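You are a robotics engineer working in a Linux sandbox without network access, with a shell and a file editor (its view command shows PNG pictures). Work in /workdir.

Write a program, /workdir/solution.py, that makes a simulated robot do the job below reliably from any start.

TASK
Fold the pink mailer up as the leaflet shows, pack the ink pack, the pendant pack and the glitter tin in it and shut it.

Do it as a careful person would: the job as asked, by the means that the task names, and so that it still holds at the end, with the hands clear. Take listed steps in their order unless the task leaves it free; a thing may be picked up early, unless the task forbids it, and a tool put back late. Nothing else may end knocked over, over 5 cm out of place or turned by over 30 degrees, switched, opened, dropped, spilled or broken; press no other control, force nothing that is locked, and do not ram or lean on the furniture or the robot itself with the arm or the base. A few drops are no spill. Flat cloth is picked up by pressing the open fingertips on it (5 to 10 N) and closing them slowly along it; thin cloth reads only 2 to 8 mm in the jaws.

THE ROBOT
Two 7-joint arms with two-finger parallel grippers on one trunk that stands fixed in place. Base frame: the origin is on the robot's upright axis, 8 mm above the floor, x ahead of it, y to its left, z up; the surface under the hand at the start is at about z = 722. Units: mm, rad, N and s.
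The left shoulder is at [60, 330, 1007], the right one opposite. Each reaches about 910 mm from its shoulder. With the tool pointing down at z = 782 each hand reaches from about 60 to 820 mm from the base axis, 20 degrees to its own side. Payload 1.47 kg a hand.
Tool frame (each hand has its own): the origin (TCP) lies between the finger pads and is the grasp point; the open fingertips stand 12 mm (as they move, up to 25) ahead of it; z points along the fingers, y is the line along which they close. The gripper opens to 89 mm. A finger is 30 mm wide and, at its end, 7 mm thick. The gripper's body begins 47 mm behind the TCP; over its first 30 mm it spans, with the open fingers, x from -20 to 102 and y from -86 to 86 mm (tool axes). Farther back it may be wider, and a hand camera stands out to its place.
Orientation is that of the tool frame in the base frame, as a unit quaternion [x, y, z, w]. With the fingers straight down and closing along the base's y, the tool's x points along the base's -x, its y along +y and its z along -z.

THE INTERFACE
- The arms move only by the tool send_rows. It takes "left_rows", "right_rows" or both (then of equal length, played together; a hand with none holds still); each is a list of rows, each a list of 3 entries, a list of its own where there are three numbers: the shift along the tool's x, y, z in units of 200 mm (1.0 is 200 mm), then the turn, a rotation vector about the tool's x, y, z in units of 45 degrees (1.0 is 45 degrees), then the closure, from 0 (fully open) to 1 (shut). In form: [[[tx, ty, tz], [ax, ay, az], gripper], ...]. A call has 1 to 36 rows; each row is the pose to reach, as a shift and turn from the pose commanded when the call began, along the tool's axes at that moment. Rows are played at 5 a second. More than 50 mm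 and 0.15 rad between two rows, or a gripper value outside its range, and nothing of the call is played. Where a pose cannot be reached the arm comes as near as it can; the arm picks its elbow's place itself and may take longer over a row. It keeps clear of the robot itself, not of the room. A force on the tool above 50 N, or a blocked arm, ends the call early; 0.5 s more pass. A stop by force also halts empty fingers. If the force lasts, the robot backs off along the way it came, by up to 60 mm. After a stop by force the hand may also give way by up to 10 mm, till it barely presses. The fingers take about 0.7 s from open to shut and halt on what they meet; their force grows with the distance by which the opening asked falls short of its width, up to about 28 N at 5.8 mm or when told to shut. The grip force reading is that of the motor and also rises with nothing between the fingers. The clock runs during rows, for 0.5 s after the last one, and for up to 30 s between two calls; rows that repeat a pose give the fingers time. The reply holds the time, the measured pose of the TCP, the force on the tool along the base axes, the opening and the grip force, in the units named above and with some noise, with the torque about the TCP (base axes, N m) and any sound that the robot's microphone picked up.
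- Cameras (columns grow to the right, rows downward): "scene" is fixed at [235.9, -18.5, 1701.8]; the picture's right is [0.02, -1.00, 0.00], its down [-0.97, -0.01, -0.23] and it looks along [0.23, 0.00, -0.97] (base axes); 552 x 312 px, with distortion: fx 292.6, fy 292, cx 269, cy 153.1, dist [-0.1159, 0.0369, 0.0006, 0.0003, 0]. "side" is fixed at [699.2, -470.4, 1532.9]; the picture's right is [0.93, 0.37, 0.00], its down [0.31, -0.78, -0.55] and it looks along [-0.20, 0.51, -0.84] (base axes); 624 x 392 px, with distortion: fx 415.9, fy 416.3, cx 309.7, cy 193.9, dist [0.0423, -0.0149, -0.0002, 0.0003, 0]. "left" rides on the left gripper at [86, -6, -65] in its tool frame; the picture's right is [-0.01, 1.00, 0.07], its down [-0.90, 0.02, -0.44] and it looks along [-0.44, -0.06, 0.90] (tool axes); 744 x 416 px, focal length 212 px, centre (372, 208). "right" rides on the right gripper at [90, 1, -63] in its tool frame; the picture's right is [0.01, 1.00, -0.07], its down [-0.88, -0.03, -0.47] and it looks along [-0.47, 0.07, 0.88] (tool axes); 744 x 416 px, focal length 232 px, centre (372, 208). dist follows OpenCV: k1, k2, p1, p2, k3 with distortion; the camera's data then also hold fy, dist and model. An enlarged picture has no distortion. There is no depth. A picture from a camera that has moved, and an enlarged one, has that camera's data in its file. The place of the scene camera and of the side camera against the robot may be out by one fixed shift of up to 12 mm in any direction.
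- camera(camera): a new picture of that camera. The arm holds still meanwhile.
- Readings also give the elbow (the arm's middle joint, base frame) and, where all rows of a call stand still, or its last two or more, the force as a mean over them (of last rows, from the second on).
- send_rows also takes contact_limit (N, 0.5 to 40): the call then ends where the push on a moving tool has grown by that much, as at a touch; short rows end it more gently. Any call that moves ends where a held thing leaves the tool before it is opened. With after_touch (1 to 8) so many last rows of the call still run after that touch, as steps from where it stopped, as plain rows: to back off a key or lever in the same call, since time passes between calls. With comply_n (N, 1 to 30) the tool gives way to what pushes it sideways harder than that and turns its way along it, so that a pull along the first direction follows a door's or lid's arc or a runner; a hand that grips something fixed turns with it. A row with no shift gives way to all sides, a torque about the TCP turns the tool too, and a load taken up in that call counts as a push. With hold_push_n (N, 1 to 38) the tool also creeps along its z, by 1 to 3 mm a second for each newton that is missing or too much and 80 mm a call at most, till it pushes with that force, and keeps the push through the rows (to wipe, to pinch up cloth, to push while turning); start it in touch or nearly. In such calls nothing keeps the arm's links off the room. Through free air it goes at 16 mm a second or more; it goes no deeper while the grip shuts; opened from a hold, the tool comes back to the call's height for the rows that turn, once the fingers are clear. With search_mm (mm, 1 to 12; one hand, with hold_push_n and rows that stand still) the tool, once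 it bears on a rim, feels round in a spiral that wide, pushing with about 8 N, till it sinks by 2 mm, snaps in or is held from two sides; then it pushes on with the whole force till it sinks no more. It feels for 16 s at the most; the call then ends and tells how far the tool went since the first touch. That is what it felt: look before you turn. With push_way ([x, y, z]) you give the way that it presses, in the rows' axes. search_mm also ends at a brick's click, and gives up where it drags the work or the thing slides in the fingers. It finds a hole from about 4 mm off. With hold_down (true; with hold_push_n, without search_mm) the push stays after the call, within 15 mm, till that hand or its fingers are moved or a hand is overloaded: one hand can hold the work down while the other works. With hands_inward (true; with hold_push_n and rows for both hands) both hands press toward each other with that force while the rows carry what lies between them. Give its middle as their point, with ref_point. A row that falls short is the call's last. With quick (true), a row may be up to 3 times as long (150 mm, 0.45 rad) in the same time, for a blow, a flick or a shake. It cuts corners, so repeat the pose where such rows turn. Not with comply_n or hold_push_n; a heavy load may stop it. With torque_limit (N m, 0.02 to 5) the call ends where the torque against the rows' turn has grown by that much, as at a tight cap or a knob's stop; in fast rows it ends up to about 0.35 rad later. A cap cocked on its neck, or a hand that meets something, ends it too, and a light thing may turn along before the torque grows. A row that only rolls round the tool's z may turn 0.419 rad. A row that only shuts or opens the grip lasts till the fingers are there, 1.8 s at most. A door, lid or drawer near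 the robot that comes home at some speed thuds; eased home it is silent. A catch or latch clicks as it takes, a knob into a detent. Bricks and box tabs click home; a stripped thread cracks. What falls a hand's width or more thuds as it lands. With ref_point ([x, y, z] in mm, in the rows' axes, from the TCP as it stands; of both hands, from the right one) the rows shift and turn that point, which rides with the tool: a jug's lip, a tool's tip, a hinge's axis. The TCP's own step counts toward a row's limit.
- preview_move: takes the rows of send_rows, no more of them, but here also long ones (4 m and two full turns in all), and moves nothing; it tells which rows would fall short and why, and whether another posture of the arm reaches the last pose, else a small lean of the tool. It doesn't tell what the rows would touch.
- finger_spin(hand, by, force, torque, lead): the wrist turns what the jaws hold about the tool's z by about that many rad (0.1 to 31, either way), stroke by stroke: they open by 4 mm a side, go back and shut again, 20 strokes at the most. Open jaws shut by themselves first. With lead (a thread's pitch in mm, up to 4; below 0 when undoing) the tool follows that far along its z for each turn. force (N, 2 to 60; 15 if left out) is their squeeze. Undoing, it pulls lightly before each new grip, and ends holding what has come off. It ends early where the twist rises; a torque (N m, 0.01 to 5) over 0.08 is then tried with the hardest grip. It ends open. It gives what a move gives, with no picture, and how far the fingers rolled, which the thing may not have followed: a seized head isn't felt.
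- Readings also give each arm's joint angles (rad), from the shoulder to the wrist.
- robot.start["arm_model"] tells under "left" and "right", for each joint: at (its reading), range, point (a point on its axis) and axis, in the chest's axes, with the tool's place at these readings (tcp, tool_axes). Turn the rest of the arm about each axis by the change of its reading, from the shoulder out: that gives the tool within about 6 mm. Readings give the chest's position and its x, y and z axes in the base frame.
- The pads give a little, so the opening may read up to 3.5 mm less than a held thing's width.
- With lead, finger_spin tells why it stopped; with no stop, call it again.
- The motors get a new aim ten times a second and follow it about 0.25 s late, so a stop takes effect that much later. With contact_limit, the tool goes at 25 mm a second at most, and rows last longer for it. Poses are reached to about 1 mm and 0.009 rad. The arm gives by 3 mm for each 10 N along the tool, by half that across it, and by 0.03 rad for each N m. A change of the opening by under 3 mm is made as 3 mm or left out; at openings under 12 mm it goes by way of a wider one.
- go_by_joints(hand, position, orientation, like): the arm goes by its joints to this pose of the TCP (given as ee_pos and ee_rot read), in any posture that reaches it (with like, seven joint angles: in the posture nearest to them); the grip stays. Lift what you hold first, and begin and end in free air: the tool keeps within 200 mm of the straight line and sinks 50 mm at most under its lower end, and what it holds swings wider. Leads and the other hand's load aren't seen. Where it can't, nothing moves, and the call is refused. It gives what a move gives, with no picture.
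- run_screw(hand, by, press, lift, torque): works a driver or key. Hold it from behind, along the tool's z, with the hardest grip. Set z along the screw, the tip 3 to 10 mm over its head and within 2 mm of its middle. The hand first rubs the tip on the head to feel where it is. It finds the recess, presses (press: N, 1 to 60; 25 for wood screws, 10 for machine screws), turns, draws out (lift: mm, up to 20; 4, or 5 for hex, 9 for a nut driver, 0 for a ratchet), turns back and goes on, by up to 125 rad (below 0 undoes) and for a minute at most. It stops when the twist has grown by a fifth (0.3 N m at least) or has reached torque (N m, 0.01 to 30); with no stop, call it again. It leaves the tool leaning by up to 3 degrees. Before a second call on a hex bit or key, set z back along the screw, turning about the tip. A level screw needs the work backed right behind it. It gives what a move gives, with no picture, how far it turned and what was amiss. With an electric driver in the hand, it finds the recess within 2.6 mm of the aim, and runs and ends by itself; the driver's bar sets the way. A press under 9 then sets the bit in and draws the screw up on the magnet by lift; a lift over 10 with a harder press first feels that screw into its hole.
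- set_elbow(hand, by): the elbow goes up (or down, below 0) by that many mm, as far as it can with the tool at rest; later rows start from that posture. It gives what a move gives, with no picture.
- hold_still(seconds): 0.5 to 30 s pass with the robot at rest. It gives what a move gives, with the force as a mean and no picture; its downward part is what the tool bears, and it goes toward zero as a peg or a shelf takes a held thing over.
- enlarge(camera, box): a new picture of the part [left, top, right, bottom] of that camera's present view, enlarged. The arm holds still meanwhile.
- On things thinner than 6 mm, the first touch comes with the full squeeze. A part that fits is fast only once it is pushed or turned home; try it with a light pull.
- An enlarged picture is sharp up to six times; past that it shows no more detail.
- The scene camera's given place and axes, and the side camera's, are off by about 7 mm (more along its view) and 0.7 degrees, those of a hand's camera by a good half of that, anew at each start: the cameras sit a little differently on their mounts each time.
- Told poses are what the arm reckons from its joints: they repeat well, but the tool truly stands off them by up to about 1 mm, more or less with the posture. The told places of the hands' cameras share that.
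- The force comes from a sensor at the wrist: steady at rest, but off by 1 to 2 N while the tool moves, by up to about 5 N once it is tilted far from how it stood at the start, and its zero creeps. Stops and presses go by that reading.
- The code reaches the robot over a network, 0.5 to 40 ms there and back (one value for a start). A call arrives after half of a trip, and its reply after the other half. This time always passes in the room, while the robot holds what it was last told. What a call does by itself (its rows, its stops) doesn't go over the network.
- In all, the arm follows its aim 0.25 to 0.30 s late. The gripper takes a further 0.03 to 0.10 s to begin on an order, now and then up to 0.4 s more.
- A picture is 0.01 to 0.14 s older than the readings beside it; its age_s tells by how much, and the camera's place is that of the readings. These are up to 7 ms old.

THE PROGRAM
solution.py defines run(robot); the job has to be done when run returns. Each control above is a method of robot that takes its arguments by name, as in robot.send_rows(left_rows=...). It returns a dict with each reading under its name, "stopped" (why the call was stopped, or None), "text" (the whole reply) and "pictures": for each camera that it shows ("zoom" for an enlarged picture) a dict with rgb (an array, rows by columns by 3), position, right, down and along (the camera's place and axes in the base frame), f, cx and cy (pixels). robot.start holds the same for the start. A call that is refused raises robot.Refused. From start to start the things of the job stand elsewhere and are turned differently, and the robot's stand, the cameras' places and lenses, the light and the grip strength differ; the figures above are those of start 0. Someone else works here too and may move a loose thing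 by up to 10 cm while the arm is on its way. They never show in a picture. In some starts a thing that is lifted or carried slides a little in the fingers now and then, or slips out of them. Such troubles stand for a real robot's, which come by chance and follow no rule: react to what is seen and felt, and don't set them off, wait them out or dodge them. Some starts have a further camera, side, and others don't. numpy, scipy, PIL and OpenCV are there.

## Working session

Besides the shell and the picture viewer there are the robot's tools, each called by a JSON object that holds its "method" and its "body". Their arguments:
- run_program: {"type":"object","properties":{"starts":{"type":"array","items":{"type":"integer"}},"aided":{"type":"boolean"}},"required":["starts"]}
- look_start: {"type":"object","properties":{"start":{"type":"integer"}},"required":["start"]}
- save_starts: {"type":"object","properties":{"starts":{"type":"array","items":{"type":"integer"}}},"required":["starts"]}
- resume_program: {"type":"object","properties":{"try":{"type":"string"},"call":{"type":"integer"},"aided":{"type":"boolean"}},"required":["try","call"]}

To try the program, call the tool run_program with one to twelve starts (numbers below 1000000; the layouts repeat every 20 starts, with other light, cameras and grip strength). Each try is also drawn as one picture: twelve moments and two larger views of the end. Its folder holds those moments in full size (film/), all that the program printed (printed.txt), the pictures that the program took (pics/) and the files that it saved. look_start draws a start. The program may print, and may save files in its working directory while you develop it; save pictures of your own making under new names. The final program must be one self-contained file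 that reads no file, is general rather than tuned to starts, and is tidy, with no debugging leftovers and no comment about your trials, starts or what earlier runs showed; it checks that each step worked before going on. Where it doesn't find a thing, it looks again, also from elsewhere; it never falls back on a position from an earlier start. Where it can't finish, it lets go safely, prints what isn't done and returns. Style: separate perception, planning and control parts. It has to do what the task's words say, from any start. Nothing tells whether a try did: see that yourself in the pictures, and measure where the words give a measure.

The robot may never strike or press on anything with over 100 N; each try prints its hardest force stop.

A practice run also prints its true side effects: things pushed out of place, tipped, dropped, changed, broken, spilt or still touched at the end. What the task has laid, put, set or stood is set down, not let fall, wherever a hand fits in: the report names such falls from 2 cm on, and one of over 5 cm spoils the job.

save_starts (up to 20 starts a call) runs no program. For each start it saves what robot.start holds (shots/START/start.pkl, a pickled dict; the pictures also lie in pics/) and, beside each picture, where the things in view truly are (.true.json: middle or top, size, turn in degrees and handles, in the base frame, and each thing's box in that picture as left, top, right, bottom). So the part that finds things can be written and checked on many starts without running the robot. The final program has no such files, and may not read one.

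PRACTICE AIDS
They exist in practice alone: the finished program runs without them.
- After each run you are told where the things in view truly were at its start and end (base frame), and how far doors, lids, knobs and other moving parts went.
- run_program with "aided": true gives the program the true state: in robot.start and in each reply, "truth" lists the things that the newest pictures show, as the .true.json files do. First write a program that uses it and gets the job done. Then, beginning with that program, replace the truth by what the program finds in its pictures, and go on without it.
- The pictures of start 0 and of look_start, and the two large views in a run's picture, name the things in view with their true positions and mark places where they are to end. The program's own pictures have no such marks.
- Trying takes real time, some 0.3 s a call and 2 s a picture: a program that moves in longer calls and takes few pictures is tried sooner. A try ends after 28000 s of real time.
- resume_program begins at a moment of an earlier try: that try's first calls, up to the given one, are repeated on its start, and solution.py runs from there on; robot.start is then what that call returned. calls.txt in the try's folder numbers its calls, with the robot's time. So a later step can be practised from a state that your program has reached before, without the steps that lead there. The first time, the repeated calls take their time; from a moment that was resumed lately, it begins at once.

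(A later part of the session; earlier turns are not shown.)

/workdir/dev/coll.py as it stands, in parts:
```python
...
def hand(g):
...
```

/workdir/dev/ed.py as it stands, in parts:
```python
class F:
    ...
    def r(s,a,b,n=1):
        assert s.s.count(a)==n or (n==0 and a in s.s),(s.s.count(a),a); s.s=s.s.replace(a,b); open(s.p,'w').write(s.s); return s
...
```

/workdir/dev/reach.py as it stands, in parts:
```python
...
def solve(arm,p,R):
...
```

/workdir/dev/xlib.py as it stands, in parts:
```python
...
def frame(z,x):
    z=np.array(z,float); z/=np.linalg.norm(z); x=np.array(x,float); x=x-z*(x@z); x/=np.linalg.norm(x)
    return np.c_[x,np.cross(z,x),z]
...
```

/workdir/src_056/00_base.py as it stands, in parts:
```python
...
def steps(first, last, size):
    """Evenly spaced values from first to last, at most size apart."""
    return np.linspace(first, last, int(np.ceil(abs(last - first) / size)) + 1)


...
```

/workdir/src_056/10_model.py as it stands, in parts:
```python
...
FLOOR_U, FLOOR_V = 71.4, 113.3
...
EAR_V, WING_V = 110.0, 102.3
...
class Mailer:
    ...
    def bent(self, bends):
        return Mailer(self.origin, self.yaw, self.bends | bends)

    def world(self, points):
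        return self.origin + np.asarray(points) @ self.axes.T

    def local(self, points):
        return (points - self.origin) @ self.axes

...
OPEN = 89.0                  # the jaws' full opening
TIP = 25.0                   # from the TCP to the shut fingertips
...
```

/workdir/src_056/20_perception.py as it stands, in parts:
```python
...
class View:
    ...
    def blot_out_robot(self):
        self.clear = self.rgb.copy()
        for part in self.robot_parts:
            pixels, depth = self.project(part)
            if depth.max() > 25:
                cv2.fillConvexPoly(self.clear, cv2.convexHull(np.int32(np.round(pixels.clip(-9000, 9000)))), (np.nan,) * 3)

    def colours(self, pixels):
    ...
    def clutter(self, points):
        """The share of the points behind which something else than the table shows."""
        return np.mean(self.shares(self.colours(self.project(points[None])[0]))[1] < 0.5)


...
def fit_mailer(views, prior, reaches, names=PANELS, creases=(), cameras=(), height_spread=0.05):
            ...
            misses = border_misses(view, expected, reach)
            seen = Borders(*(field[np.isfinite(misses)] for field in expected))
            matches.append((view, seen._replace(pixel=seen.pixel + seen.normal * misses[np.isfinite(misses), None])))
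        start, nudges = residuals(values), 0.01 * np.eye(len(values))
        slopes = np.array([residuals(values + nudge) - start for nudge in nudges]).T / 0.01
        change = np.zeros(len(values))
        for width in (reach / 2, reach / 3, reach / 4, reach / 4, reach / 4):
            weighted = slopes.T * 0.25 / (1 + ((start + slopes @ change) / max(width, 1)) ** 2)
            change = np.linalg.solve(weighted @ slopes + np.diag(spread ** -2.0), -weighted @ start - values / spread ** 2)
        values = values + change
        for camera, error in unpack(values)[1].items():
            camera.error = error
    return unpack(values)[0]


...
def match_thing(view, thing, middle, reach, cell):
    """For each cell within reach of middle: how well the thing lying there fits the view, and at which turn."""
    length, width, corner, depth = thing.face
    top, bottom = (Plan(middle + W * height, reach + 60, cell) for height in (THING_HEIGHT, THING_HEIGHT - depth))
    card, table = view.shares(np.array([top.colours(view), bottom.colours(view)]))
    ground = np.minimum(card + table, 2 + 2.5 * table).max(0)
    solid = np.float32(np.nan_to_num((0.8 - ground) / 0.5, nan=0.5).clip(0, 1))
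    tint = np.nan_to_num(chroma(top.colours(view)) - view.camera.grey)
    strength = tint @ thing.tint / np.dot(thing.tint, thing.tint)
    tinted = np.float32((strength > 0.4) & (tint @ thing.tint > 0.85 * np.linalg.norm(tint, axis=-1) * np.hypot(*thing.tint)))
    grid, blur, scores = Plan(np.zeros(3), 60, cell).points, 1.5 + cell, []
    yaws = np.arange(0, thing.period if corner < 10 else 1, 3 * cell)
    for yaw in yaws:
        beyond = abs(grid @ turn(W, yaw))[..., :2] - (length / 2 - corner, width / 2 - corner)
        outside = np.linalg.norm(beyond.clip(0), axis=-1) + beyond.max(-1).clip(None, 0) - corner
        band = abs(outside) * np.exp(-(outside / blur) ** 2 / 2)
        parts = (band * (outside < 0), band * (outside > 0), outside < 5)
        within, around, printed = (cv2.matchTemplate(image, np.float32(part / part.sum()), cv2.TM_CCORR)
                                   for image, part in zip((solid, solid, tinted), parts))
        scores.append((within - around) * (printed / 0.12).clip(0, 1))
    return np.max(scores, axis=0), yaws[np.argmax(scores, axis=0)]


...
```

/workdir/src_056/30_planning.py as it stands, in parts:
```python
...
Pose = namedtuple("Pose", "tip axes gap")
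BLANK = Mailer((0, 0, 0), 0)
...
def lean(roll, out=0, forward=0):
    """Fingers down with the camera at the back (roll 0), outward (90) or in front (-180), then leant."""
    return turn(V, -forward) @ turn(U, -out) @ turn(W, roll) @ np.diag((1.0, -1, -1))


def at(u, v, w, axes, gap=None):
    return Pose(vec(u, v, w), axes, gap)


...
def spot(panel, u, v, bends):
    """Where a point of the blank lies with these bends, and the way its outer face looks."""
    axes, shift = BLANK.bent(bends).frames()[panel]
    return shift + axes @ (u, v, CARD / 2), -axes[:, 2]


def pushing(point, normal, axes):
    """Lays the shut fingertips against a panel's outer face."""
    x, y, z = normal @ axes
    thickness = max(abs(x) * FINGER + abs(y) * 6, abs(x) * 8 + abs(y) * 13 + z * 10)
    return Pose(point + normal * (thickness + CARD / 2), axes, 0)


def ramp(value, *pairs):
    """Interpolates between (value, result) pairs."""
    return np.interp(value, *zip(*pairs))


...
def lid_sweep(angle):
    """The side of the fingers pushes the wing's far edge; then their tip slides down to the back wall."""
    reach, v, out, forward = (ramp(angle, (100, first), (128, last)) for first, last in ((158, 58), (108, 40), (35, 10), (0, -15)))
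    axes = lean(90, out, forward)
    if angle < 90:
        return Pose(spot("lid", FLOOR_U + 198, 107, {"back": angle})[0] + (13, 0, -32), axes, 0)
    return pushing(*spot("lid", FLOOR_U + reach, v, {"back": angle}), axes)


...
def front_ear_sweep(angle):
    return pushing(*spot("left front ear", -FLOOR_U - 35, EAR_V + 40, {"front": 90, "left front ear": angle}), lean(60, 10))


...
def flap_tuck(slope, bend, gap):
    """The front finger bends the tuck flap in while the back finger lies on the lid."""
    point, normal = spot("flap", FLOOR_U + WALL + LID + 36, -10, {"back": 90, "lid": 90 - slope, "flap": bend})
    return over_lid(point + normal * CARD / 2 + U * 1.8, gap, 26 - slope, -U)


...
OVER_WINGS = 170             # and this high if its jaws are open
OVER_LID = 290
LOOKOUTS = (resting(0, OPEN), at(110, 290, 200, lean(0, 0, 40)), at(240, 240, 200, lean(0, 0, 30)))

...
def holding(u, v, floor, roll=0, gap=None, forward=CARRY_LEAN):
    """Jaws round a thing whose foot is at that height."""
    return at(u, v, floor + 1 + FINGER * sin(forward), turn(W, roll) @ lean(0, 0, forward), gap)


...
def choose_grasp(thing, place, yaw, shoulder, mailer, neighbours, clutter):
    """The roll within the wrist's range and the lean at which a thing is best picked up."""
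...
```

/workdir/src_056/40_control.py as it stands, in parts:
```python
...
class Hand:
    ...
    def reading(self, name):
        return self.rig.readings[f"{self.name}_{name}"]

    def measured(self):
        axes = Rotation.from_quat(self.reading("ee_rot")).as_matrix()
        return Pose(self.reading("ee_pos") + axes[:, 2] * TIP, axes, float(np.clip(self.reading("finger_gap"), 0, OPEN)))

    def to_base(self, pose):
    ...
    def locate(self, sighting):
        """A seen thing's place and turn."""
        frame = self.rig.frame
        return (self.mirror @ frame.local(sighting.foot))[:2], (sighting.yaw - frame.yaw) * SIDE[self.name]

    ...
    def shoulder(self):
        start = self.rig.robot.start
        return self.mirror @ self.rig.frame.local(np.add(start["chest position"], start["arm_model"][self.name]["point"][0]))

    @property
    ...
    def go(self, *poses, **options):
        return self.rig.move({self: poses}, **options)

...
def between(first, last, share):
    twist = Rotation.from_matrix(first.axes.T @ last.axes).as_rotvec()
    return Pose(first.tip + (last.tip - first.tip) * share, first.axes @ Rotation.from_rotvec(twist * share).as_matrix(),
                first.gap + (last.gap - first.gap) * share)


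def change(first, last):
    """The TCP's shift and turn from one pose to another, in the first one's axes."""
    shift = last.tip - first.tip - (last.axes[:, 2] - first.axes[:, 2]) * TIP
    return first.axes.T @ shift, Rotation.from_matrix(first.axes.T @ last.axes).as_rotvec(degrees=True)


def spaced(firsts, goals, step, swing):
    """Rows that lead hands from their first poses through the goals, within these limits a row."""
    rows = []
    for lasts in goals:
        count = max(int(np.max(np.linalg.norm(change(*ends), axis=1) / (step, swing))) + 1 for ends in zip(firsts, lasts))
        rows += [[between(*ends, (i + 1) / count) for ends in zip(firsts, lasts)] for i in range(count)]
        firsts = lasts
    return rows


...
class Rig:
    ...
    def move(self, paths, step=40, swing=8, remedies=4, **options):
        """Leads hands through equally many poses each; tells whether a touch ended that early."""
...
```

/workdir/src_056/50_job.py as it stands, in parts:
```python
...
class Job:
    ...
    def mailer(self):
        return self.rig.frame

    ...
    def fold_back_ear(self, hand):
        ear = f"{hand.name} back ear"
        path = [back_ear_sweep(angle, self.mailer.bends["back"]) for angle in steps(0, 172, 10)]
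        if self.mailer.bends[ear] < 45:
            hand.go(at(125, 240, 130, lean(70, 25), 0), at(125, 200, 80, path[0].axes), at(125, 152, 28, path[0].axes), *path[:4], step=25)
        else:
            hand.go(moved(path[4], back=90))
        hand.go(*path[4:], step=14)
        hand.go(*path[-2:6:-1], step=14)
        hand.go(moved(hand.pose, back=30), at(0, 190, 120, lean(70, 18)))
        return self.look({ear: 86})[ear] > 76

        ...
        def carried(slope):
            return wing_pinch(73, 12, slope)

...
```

```bash
cd /workdir; sed -n 281,545p src/50_job.py
```

```text
            hand.go(*(side_raise(angle) for angle in steps(88, 28, 10)), moved(side_raise(28), v=30, w=15),
                    resting(0))
            return self.look({wall: 41})[wall] > 25
        self.insist(attempt, "a side wall does not take a crease")

    # -------------------------------------------------------------------- 5: inner side walls

    def lock_first_side(self):
        hand, helper = self.first, self.second
        self.leave_front_wall(helper)
        helper.go(on_ears(112, OPEN, -10), on_ears(84, OPEN))
        helper.go(*(on_ears(w, ramp(w, (63, 66), (65, 73), (72, OPEN))) for w in (75, 71, 68, 65, 63, 62)), step=1.5)
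        helper.press(12)
        self.look({"front": 90, "back": 90})
        self.start_roll(hand)
        helper.go(on_ears(66, 66, -2), step=2)
        self.finish_roll(hand)
        self.grip_side_wall(hand)
        helper.rise(30)
        helper.go(moved(helper.pose, u=-30, w=30, gap=20), at(-30, 220, 150, lean(45, 15, 10)), resting(0, 0))

    def lock_second_side(self):
        self.look({"front": 88, "back": 88})
        self.start_roll(self.second)
        self.finish_roll(self.second)
        self.both(*[moved(SIDE_HOLD, gap=35)] * 2)
        self.both(OVER_SIDE, resting(0))
        bends = self.look({f"{name} outer": 88 for name in HANDS})
        if min(bends[f"{name} outer"] for name in HANDS) < 82:
            raise Trouble("a side wall does not stay locked")
        self.locked = set(PANELS) - {"floor", *carried_by("lid")}
        self.rig.frame = self.mailer.bent(dict.fromkeys(self.locked, 89.5))

    def start_roll(self, hand):
        first = max(12, self.mailer.bends[f"{hand.name} outer"] - 12)
        hand.go(at(15, 275, 110, lean(0, 20, -20), 0), moved(side_raise(first), v=20, w=10), side_raise(first))
        hand.go(*(side_raise(angle) for angle in steps(first, 90, 7)))
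        hand.go(*(side_roll(angle) for angle in steps(10, 60, 5)), step=4, swing=2)

    def finish_roll(self, hand):
        self.rig.clicks = 0
        hand.go(*(side_roll(angle) for angle in steps(70, 175, 5)), step=4, swing=2)
        clicked = any(self.seat_inner_wall(hand) for _ in range(3))
        self.rig.frame = self.mailer.bent({f"{hand.name} {name}": 90 for name in ("outer", "ledge", "inner")})
        if self.look()[f"{hand.name} outer"] < 84 and not clicked:
            raise Trouble("an inner wall's tabs do not stay in their slots")

    def seat_inner_wall(self, hand):
        """Tells whether both tabs have clicked into their slots."""
        self.insist(lambda: self.pinch_side_wall(hand), "an inner wall's tabs do not reach their slots", 6)
        if hand.reached.gap < SIDE_WALL - 2:
            raise Trouble("an inner wall has not rolled over")
        hand.go(*[moved(side_pinch(SIDE_WALL, 13), w=0.5)] * 2)
        hand.go(moved(SIDE_GRIP, gap=13), step=4)
        hand.go(*[moved(SIDE_GRIP, gap=10)] * 3)
        hand.touch(moved(SIDE_GRIP, w=-21, gap=10), 28)      # the palm presses the wall home
        hand.go(moved(SIDE_GRIP, w=-6, gap=10), *[moved(SIDE_GRIP, gap=35)] * 2)
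        return self.rig.clicks >= 2

    @staticmethod
    def pinch_side_wall(hand):
        hand.go(*(side_pinch(width, 0) for width in (20, 13, 11, 11)))
        if hand.reached.gap < 11:
            return True
        hand.go(*(side_pinch(width, width) for width in (30, 36, 36)))
        return False

    @staticmethod
    def grip_side_wall(hand):
        hand.go(moved(SIDE_HOLD, gap=35), moved(SIDE_HOLD, gap=15), SIDE_HOLD, SIDE_HOLD)
        if not 6 < hand.reached.gap < 13:
            raise Trouble("the side wall could not be gripped")

    # -------------------------------------------------------------------- packing

    def pack_things(self):
        for thing in THINGS:
            is_in = False
            for attempt in range(8):
                table, sightings = self.find_things(thing)
                seen = sightings.pop(thing, None)
                if self.mailer.contains(seen.foot) if seen else is_in:
                    break
                if not seen or attempt == 7:
                    raise Trouble(f"the {thing.name} could not be " + ("packed" if seen else "found"))
                is_in = self.pack(thing, seen, sightings, table)

    def find_things(self, wanted):
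        """Looks from one place after another till the wanted thing shows; gives a view of the table and all sightings."""
        views = []
        for hand in self.rig.hands.values():
            hand.unwind()
        for lookout in LOOKOUTS:
            self.both(lookout)
            if not views:
                self.look()
            views.append(self.view("scene", self.mailer.world(raised(rectangle(-150, 560, -480, 450), 0))))
            views += [self.view(name) for name in HANDS]
            sightings = {thing: spot_thing(views, thing, self.mailer.world((120, 0, 0)), 450, 3) for thing in THINGS}
            if sightings[wanted].score >= SURE:
                break
        if lookout is not LOOKOUTS[0]:
            self.both(*LOOKOUTS[1::-1])
        return views[0], {thing: seen for thing, seen in sightings.items() if seen.score >= SURE}

    def pack(self, thing, seen, others, table):
        hand = self.rig.hands["left" if self.mailer.local(seen.foot)[1] > 0 else "right"]
        neighbours = [(hand.locate(other)[0], np.hypot(kind.length, kind.width) / 2) for kind, other in others.items()]
        roll, forward = choose_grasp(thing, *hand.locate(seen), hand.shoulder, BLANK.bent(self.mailer.bends), neighbours,
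                                     lambda points: table.clutter(self.mailer.world(points @ hand.mirror)))
        is_in = (self.pick_up(hand, thing, seen, roll, forward) and self.bring_alongside(hand, thing, forward)
                 and self.set_in(hand, thing))
        u, _, w = hand.pose.tip
        hand.go(moved(hand.pose, w=(OVER_WINGS if u > FLOOR_U else 120) - w), resting(0, OPEN))
        return is_in

    def pick_up(self, hand, thing, seen, roll, forward):
        place = hand.locate(seen)[0]
        turning = turning_place(place[0])
        hand.go(holding(*turning, OVER_WINGS, 0, OPEN), *(holding(*turning, 120, angle) for angle in steps(0, roll, 60)),
                over_thing(thing, place, 55, roll, forward))
        for height in (22, 0):
            before, seen = seen, spot_thing([self.view(hand.name)], thing, seen.foot, 60, 1)
            if seen.score < SURE or np.linalg.norm(seen.foot - before.foot) > 8 + height:
                break
            place, yaw = hand.locate(seen)
            roll += wrap(yaw - roll, thing.period) * (thing.period > 45)
            if hand.touch(over_thing(thing, place, height, roll, forward, thing.width + 24), 5):
                break
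        else:
            hand.go(*(moved(hand.pose, gap=gap) for gap in (thing.width + 8, *[thing.width - 12] * 3)))
        hand.go(holding(*hand.pose.tip[:2], 28, roll, forward=forward), step=15)
        hand.go(*(holding(*turning, 28, angle, forward=forward) for angle in steps(roll, 0, 60)))
        return hand.is_holding

    def bring_alongside(self, hand, thing, forward):
        """Carries the thing to the mailer's side; sets it down if it doesn't lie right in the jaws for packing."""
        hand.go(holding(20, LANE, 28, forward=forward), holding(-20, 215, 28, forward=forward))
        if forward == CARRY_LEAN:
            self.look()
            foot = hand.to_base(at(BERTHS[thing.name].overhang - 20, 215, 28, hand.pose.axes)).tip
            seen = spot_thing([self.view(hand.name)], thing, foot, 40, 1)
            if np.linalg.norm(seen.foot - foot) < 12 and abs(hand.reached.gap - thing.width) < 8:
                return True
        hand.set_down()
        hand.go(moved(hand.pose, w=40))
        return False

    def set_in(self, hand, thing):
        berth = BERTHS[thing.name]
        v = berth.side * SIDE[hand.name] * (BERTH_V - thing.width / 2)
        hand.go(holding(-26, 200, 40), holding(-26, 175, 86), holding(-26, v, 86),
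                holding(berth.u, v, 60), holding(berth.u, v, 32))
        is_held = hand.is_holding
        if is_held:
            hand.set_down()
            if berth.pushed_back:
                hand.go(on_floor(-50, v, None), *[on_floor(-50, v, 24)] * 3, step=6)
                self.insist(lambda: self.push_back(hand, v), f"the {thing.name} does not slide to the back")
            hand.go(holding(berth.u, v, 6), holding(berth.u, v, 28), step=15)
        hand.go(holding(-26, v, 40), holding(-28, v, 100))
        return is_held

    def push_back(self, hand, v):
        """Tells whether the fingers got to the end of the push, as they don't if the mailer slides along."""
        hand.go(on_floor(-10, v, 24), step=6)
        self.look()
        return hand.reached.tip[0] > -15

    # -------------------------------------------------------------------- 6: tuck flap and wings

    def bend_lid_flaps(self):
        hand, helper = self.second, self.first
        self.look()
        helper.go(OVER_SIDE)
        self.grip_side_wall(helper)
        self.slide_mailer(helper, SIDE_HOLD, 30, -np.clip(self.mailer.yaw, -24, 24))      # makes room for both arms
        self.insist(lambda: self.bend_flap(hand), "the tuck flap does not take a crease")
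        self.insist(lambda: self.sweep_wing(hand), "a wing does not take a crease")
        self.insist(lambda: self.square_wing(hand), "a wing does not stay square")
        helper.go(*[moved(SIDE_HOLD, gap=35)] * 2)
        helper.go(OVER_SIDE, at(-20, 210, 150, lean(45, 30, 10)))
        self.grip_front_wall(hand)
        self.insist(lambda: self.sweep_wing(helper), "a wing does not take a crease")

    def bend_flap(self, hand):
        hand.go(at(0, 220, 200, lean(45, 30, 10)), moved(flap_fork(0, 36), back=110))
        bends = self.look()
        first, lid = bends["flap"], 180 - bends["back"] - bends["lid"]
        hand.go(moved(flap_fork(first, 36, lid), back=70), flap_fork(first, 36, lid))
        hand.go(*(flap_fork(angle, 6.2, lid) for angle in [first, first, *steps(first, 132, 5)]))
        hand.go(*(flap_fork(angle, 6.2, lid) for angle in steps(125, 65, 10)), *[flap_fork(65, 36, lid)] * 2)
        hand.go(moved(flap_fork(65, 36, lid), back=130), at(40, 230, 190, lean(90, 55)))
        return self.look({"flap": 67})["flap"] > 50

    def sweep_wing(self, hand):
        wing = f"{hand.name} wing"
        path = [wing_sweep(angle) for angle in steps(-20, 120, 10)]
        hand.go(moved(path[0], v=75, w=25), path[0])
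        hand.go(*path, step=9)
        hand.go(at(35, 160, 140, path[-1].axes), at(35, 200, 170, path[-1].axes))
        return self.look({wing: 56})[wing] > 35

    def square_wing(self, hand):
        wing = f"{hand.name} wing"
        self.pinch_wing(hand, 65, 70)
        self.robot.hold_still(seconds=4)
        hand.go(wing_pinch(68, 45, along=70), step=6)
        hand.go(wing_pinch(165, 55, along=70), at(-40, 190, 150, lean(90, 20)))
        return self.look({wing: 95})[wing] > 74

    @staticmethod
    def pinch_wing(hand, v, along):
        hand.go(*(wing_pinch(depth, 48, along=along) for depth in (175, 160)))
        hand.go(wing_pinch(80, 48, along=along), wing_pinch(v, 45, along=along), step=12)
        hand.go(wing_pinch(v, 25, along=along), *[wing_pinch(v, 12, along=along)] * 2, step=4)

    # -------------------------------------------------------------------- 7: the lid

    def shut_lid(self):
        hand, carrier = self.second, self.first

        def carried(slope):
            return wing_pinch(73, 12, slope)

        self.pinch_wing(carrier, 73, 86)
        self.rig.frame = self.mailer.bent({f"{carrier.name} wing": 172})
        self.leave_front_wall(hand, 89)
        hand.go(at(-60, 200, 240, lean(90, 15), OPEN))
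        carrier.go(*(carried(slope) for slope in steps(90, 40, 5)), step=9)
        self.look({"lid": 50})
        start = flap_tuck(40, 50, OPEN)
        hand.go(moved(start, w=50), start)
        hand.go(*(flap_tuck(40, bend, ramp(bend, (67, OPEN), (113, 76))) for bend in steps(60, 113, 10)), step=4)
        slopes = steps(38, 21, 2)
        self.rig.move({hand: [flap_tuck(slope, 113, 76) for slope in slopes], carrier: [carried(slope) for slope in slopes]})
        carrier.go(*[wing_pinch(73, 16, 21)] * 3)
        carrier.go(wing_pinch(150, 16, 21, 110), step=10)
        hand.go(lid_press(20, 62, 84), lid_press(10, 68, OPEN), lid_press(3, 72, OPEN), step=3)
        hand.touch(moved(lid_press(0, 72, OPEN), w=-8), 15)
        hand.rise(70)
        self.rig.move({hand: [resting()], carrier: [moved(carrier.pose, v=70, w=120)]})
        self.rig.frame = self.mailer.bent({"flap": 89, f"{carrier.name} wing": 100})
        if self.look({"lid": 91})["lid"] < 85:
            raise Trouble("the lid does not stay shut")


def run(robot):
    job = Job(robot)
    stages = job.stages()
    for index, (name, stage) in enumerate(stages):
        try:
            stage()
        except (Trouble, robot.Refused) as trouble:
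            for hand in job.rig.hands.values():
                with suppress(Trouble, robot.Refused):
                    hand.withdraw()
            print(f"Stopped while {name}: {trouble}.")
            print("Not done:", ", ".join(name for name, _ in stages[index:]))
            return
    print("The mailer is folded, packed and shut.")
```

```bash
cd /workdir; cat dev/ed.py; cat > /tmp/tidy.py <<'EOF'
exec(open('/workdir/dev/ed.py').read())
F('20').r('''                cv2.fillConvexPoly(self.clear, cv2.convexHull(np.int32(np.round(pixels.clip(-9000, 9000)))), (np.nan,) * 3)
''','''                hull = cv2.convexHull(np.int32(np.round(pixels.clip(-9000, 9000))))
                cv2.fillConvexPoly(self.clear, hull, (np.nan,) * 3)
''')
F('20').r('''            change = np.linalg.solve(weighted @ slopes + np.diag(spread ** -2.0), -weighted @ start - values / spread ** 2)
''','''            change = np.linalg.solve(weighted @ slopes + np.diag(spread ** -2.0),
                                     -weighted @ start - values / spread ** 2)
''')
F('20').r('''    strength = tint @ thing.tint / np.dot(thing.tint, thing.tint)
    tinted = np.float32((strength > 0.4) & (tint @ thing.tint > 0.85 * np.linalg.norm(tint, axis=-1) * np.hypot(*thing.tint)))
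''','''    full = np.hypot(*thing.tint)
    strength = tint @ thing.tint / full
    tinted = np.float32((strength > 0.4 * full) & (strength > 0.85 * np.linalg.norm(tint, axis=-1)))
''')
F('30').r('''    reach, v, out, forward = (ramp(angle, (100, first), (128, last)) for first, last in ((158, 58), (108, 40), (35, 10), (0, -15)))
''','''    reach, v, out, forward = (ramp(angle, (100, first), (128, last))
                              for first, last in ((158, 58), (108, 40), (35, 10), (0, -15)))
''')
F('30').r('''    return pushing(*spot("left front ear", -FLOOR_U - 35, EAR_V + 40, {"front": 90, "left front ear": angle}), lean(60, 10))
''','''    bends = {"front": 90, "left front ear": angle}
    return pushing(*spot("left front ear", -FLOOR_U - 35, EAR_V + 40, bends), lean(60, 10))
''')
F('30').r('OVER_LID = 290\n','OVER_LID = 290               # a hand passes the upright lid this high\n')
F('40').r('''        return Pose(self.reading("ee_pos") + axes[:, 2] * TIP, axes, float(np.clip(self.reading("finger_gap"), 0, OPEN)))
''','''        gap = float(np.clip(self.reading("finger_gap"), 0, OPEN))
        return Pose(self.reading("ee_pos") + axes[:, 2] * TIP, axes, gap)
''')
F('40').r('''        return self.mirror @ self.rig.frame.local(np.add(start["chest position"], start["arm_model"][self.name]["point"][0]))
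''','''        point = np.add(start["chest position"], start["arm_model"][self.name]["point"][0])
        return self.mirror @ self.rig.frame.local(point)
''')
F('40').r('''    return Pose(first.tip + (last.tip - first.tip) * share, first.axes @ Rotation.from_rotvec(twist * share).as_matrix(),
                first.gap + (last.gap - first.gap) * share)
''','''    return Pose(first.tip + (last.tip - first.tip) * share,
                first.axes @ Rotation.from_rotvec(twist * share).as_matrix(),
                first.gap + (last.gap - first.gap) * share)
''')
F('40').r('''        count = max(int(np.max(np.linalg.norm(change(*ends), axis=1) / (step, swing))) + 1 for ends in zip(firsts, lasts))
        rows += [[between(*ends, (i + 1) / count) for ends in zip(firsts, lasts)] for i in range(count)]
''','''        legs = list(zip(firsts, lasts))
        count = max(int(np.max(np.linalg.norm(change(*leg), axis=1) / (step, swing))) + 1 for leg in legs)
        rows += [[between(*leg, (i + 1) / count) for leg in legs] for i in range(count)]
''')
F('50').r('''            hand.go(at(125, 240, 130, lean(70, 25), 0), at(125, 200, 80, path[0].axes), at(125, 152, 28, path[0].axes), *path[:4], step=25)
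''','''            hand.go(at(125, 240, 130, lean(70, 25), 0), at(125, 200, 80, path[0].axes),
                    at(125, 152, 28, path[0].axes), *path[:4], step=25)
''')
F('50').r('''"""Looks from one place after another till the wanted thing shows; gives a view of the table and all sightings."""''',
'''"""Looks from one place after another till the wanted thing shows; gives the table's view and all sightings."""''')
F('50').r('''        roll, forward = choose_grasp(thing, *hand.locate(seen), hand.shoulder, BLANK.bent(self.mailer.bends), neighbours,
                                     lambda points: table.clutter(self.mailer.world(points @ hand.mirror)))
''','''        roll, forward = choose_grasp(thing, *hand.locate(seen), hand.shoulder, BLANK.bent(self.mailer.bends),
                                     neighbours, lambda points: table.clutter(self.mailer.world(points @ hand.mirror)))
''')
F('50').r('''        hand.go(holding(*turning, OVER_WINGS, 0, OPEN), *(holding(*turning, 120, angle) for angle in steps(0, roll, 60)),
''','''        hand.go(holding(*turning, OVER_WINGS, 0, OPEN),
                *(holding(*turning, 120, angle) for angle in steps(0, roll, 60)),
''')
F('50').r('''        self.rig.move({hand: [flap_tuck(slope, 113, 76) for slope in slopes], carrier: [carried(slope) for slope in slopes]})
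''','''        self.rig.move({hand: [flap_tuck(slope, 113, 76) for slope in slopes],
                       carrier: [carried(slope) for slope in slopes]})
''')
EOF
python3 /tmp/tidy.py; awk 'length>120{print FILENAME": "FNR": "length}' src/*.py; cat dev/build.py; cd dev; python3 dry.py c 3 | head -3
```

```text
class F:
    def __init__(s,n):
        import glob; s.p=glob.glob(f'/workdir/src/{n}*')[0] if n[0].isdigit() else '/workdir/'+n; s.s=open(s.p).read()
    def r(s,a,b,n=1):
        assert s.s.count(a)==n or (n==0 and a in s.s),(s.s.count(a),a); s.s=s.s.replace(a,b); open(s.p,'w').write(s.s); return s
    def d(s,name,new):
        """replace a def (function or method) by new text"""
        import ast
        n=[x for x in ast.walk(ast.parse(s.s)) if isinstance(x,(ast.FunctionDef,ast.ClassDef)) and x.name==name]; assert len(n)==1,(name,len(n))
        L=s.s.split('\n'); e=n[0].end_lineno
        if not new:
            while e<len(L) and not L[e].strip(): e+=1
        s.s='\n'.join(L[:n[0].lineno-1]+(new.strip('\n').split('\n') if new else [])+L[e:]); open(s.p,'w').write(s.s); return s
"""build.py final | dev [last_stage] | resume RUN STAGE [last_stage]"""
import sys,glob,pickle,base64
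src='\n\n'.join(open(f).read() for f in sorted(glob.glob('/workdir/src/*.py'))); a=sys.argv[1:]
if a[0]!='final':
    src+=open('/workdir/dev/hooks.py').read()
    if a[0]=='dev': src+=f"RESUME=None; FIRST=0; LAST={a[1] if len(a)>1 else 99}\n"
    else:
        S=pickle.load(open(f'/workdir/runs/{a[1]}/data.pkl','rb'))[0][int(a[2])]; print('call',S['n'])
        src+=f"RESUME={base64.b64encode(pickle.dumps(S))!r}; FIRST={a[2]}; LAST={a[3] if len(a)>3 else 99}\n"
compile(src,'solution.py','exec'); open('/workdir/solution.py','w').write(src)
249 calls 503.09999999999997 s left
attempt:171 r knuck:FW
attempt:210 l knuck:LLW
```

```bash
cd /workdir; awk 'length>120{print FILENAME": "FNR": "length}' src/*.py; diff -r src src_056 | grep -c '^[<>]'; python3 dev/build.py final; wc -l solution.py; grep -n "truth\|open(\|pickle\|hooks" solution.py; python3 -m pyflakes solution.py 2>&1 | head; cd dev; python3 dry.py c 3 | head -1; cd ..; cp -r src src_057; tail -16 solution.py
```

```text
48
1599 solution.py
python3.13: No module named pyflakes
249 calls 503.09999999999997 s left


def run(robot):
    job = Job(robot)
    stages = job.stages()
    for index, (name, stage) in enumerate(stages):
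        try:
            stage()
        except (Trouble, robot.Refused) as trouble:
            for hand in job.rig.hands.values():
                with suppress(Trouble, robot.Refused):
                    hand.withdraw()
            print(f"Stopped while {name}: {trouble}.")
            print("Not done:", ", ".join(name for name, _ in stages[index:]))
            return
    print("The mailer is folded, packed and shut.")
```

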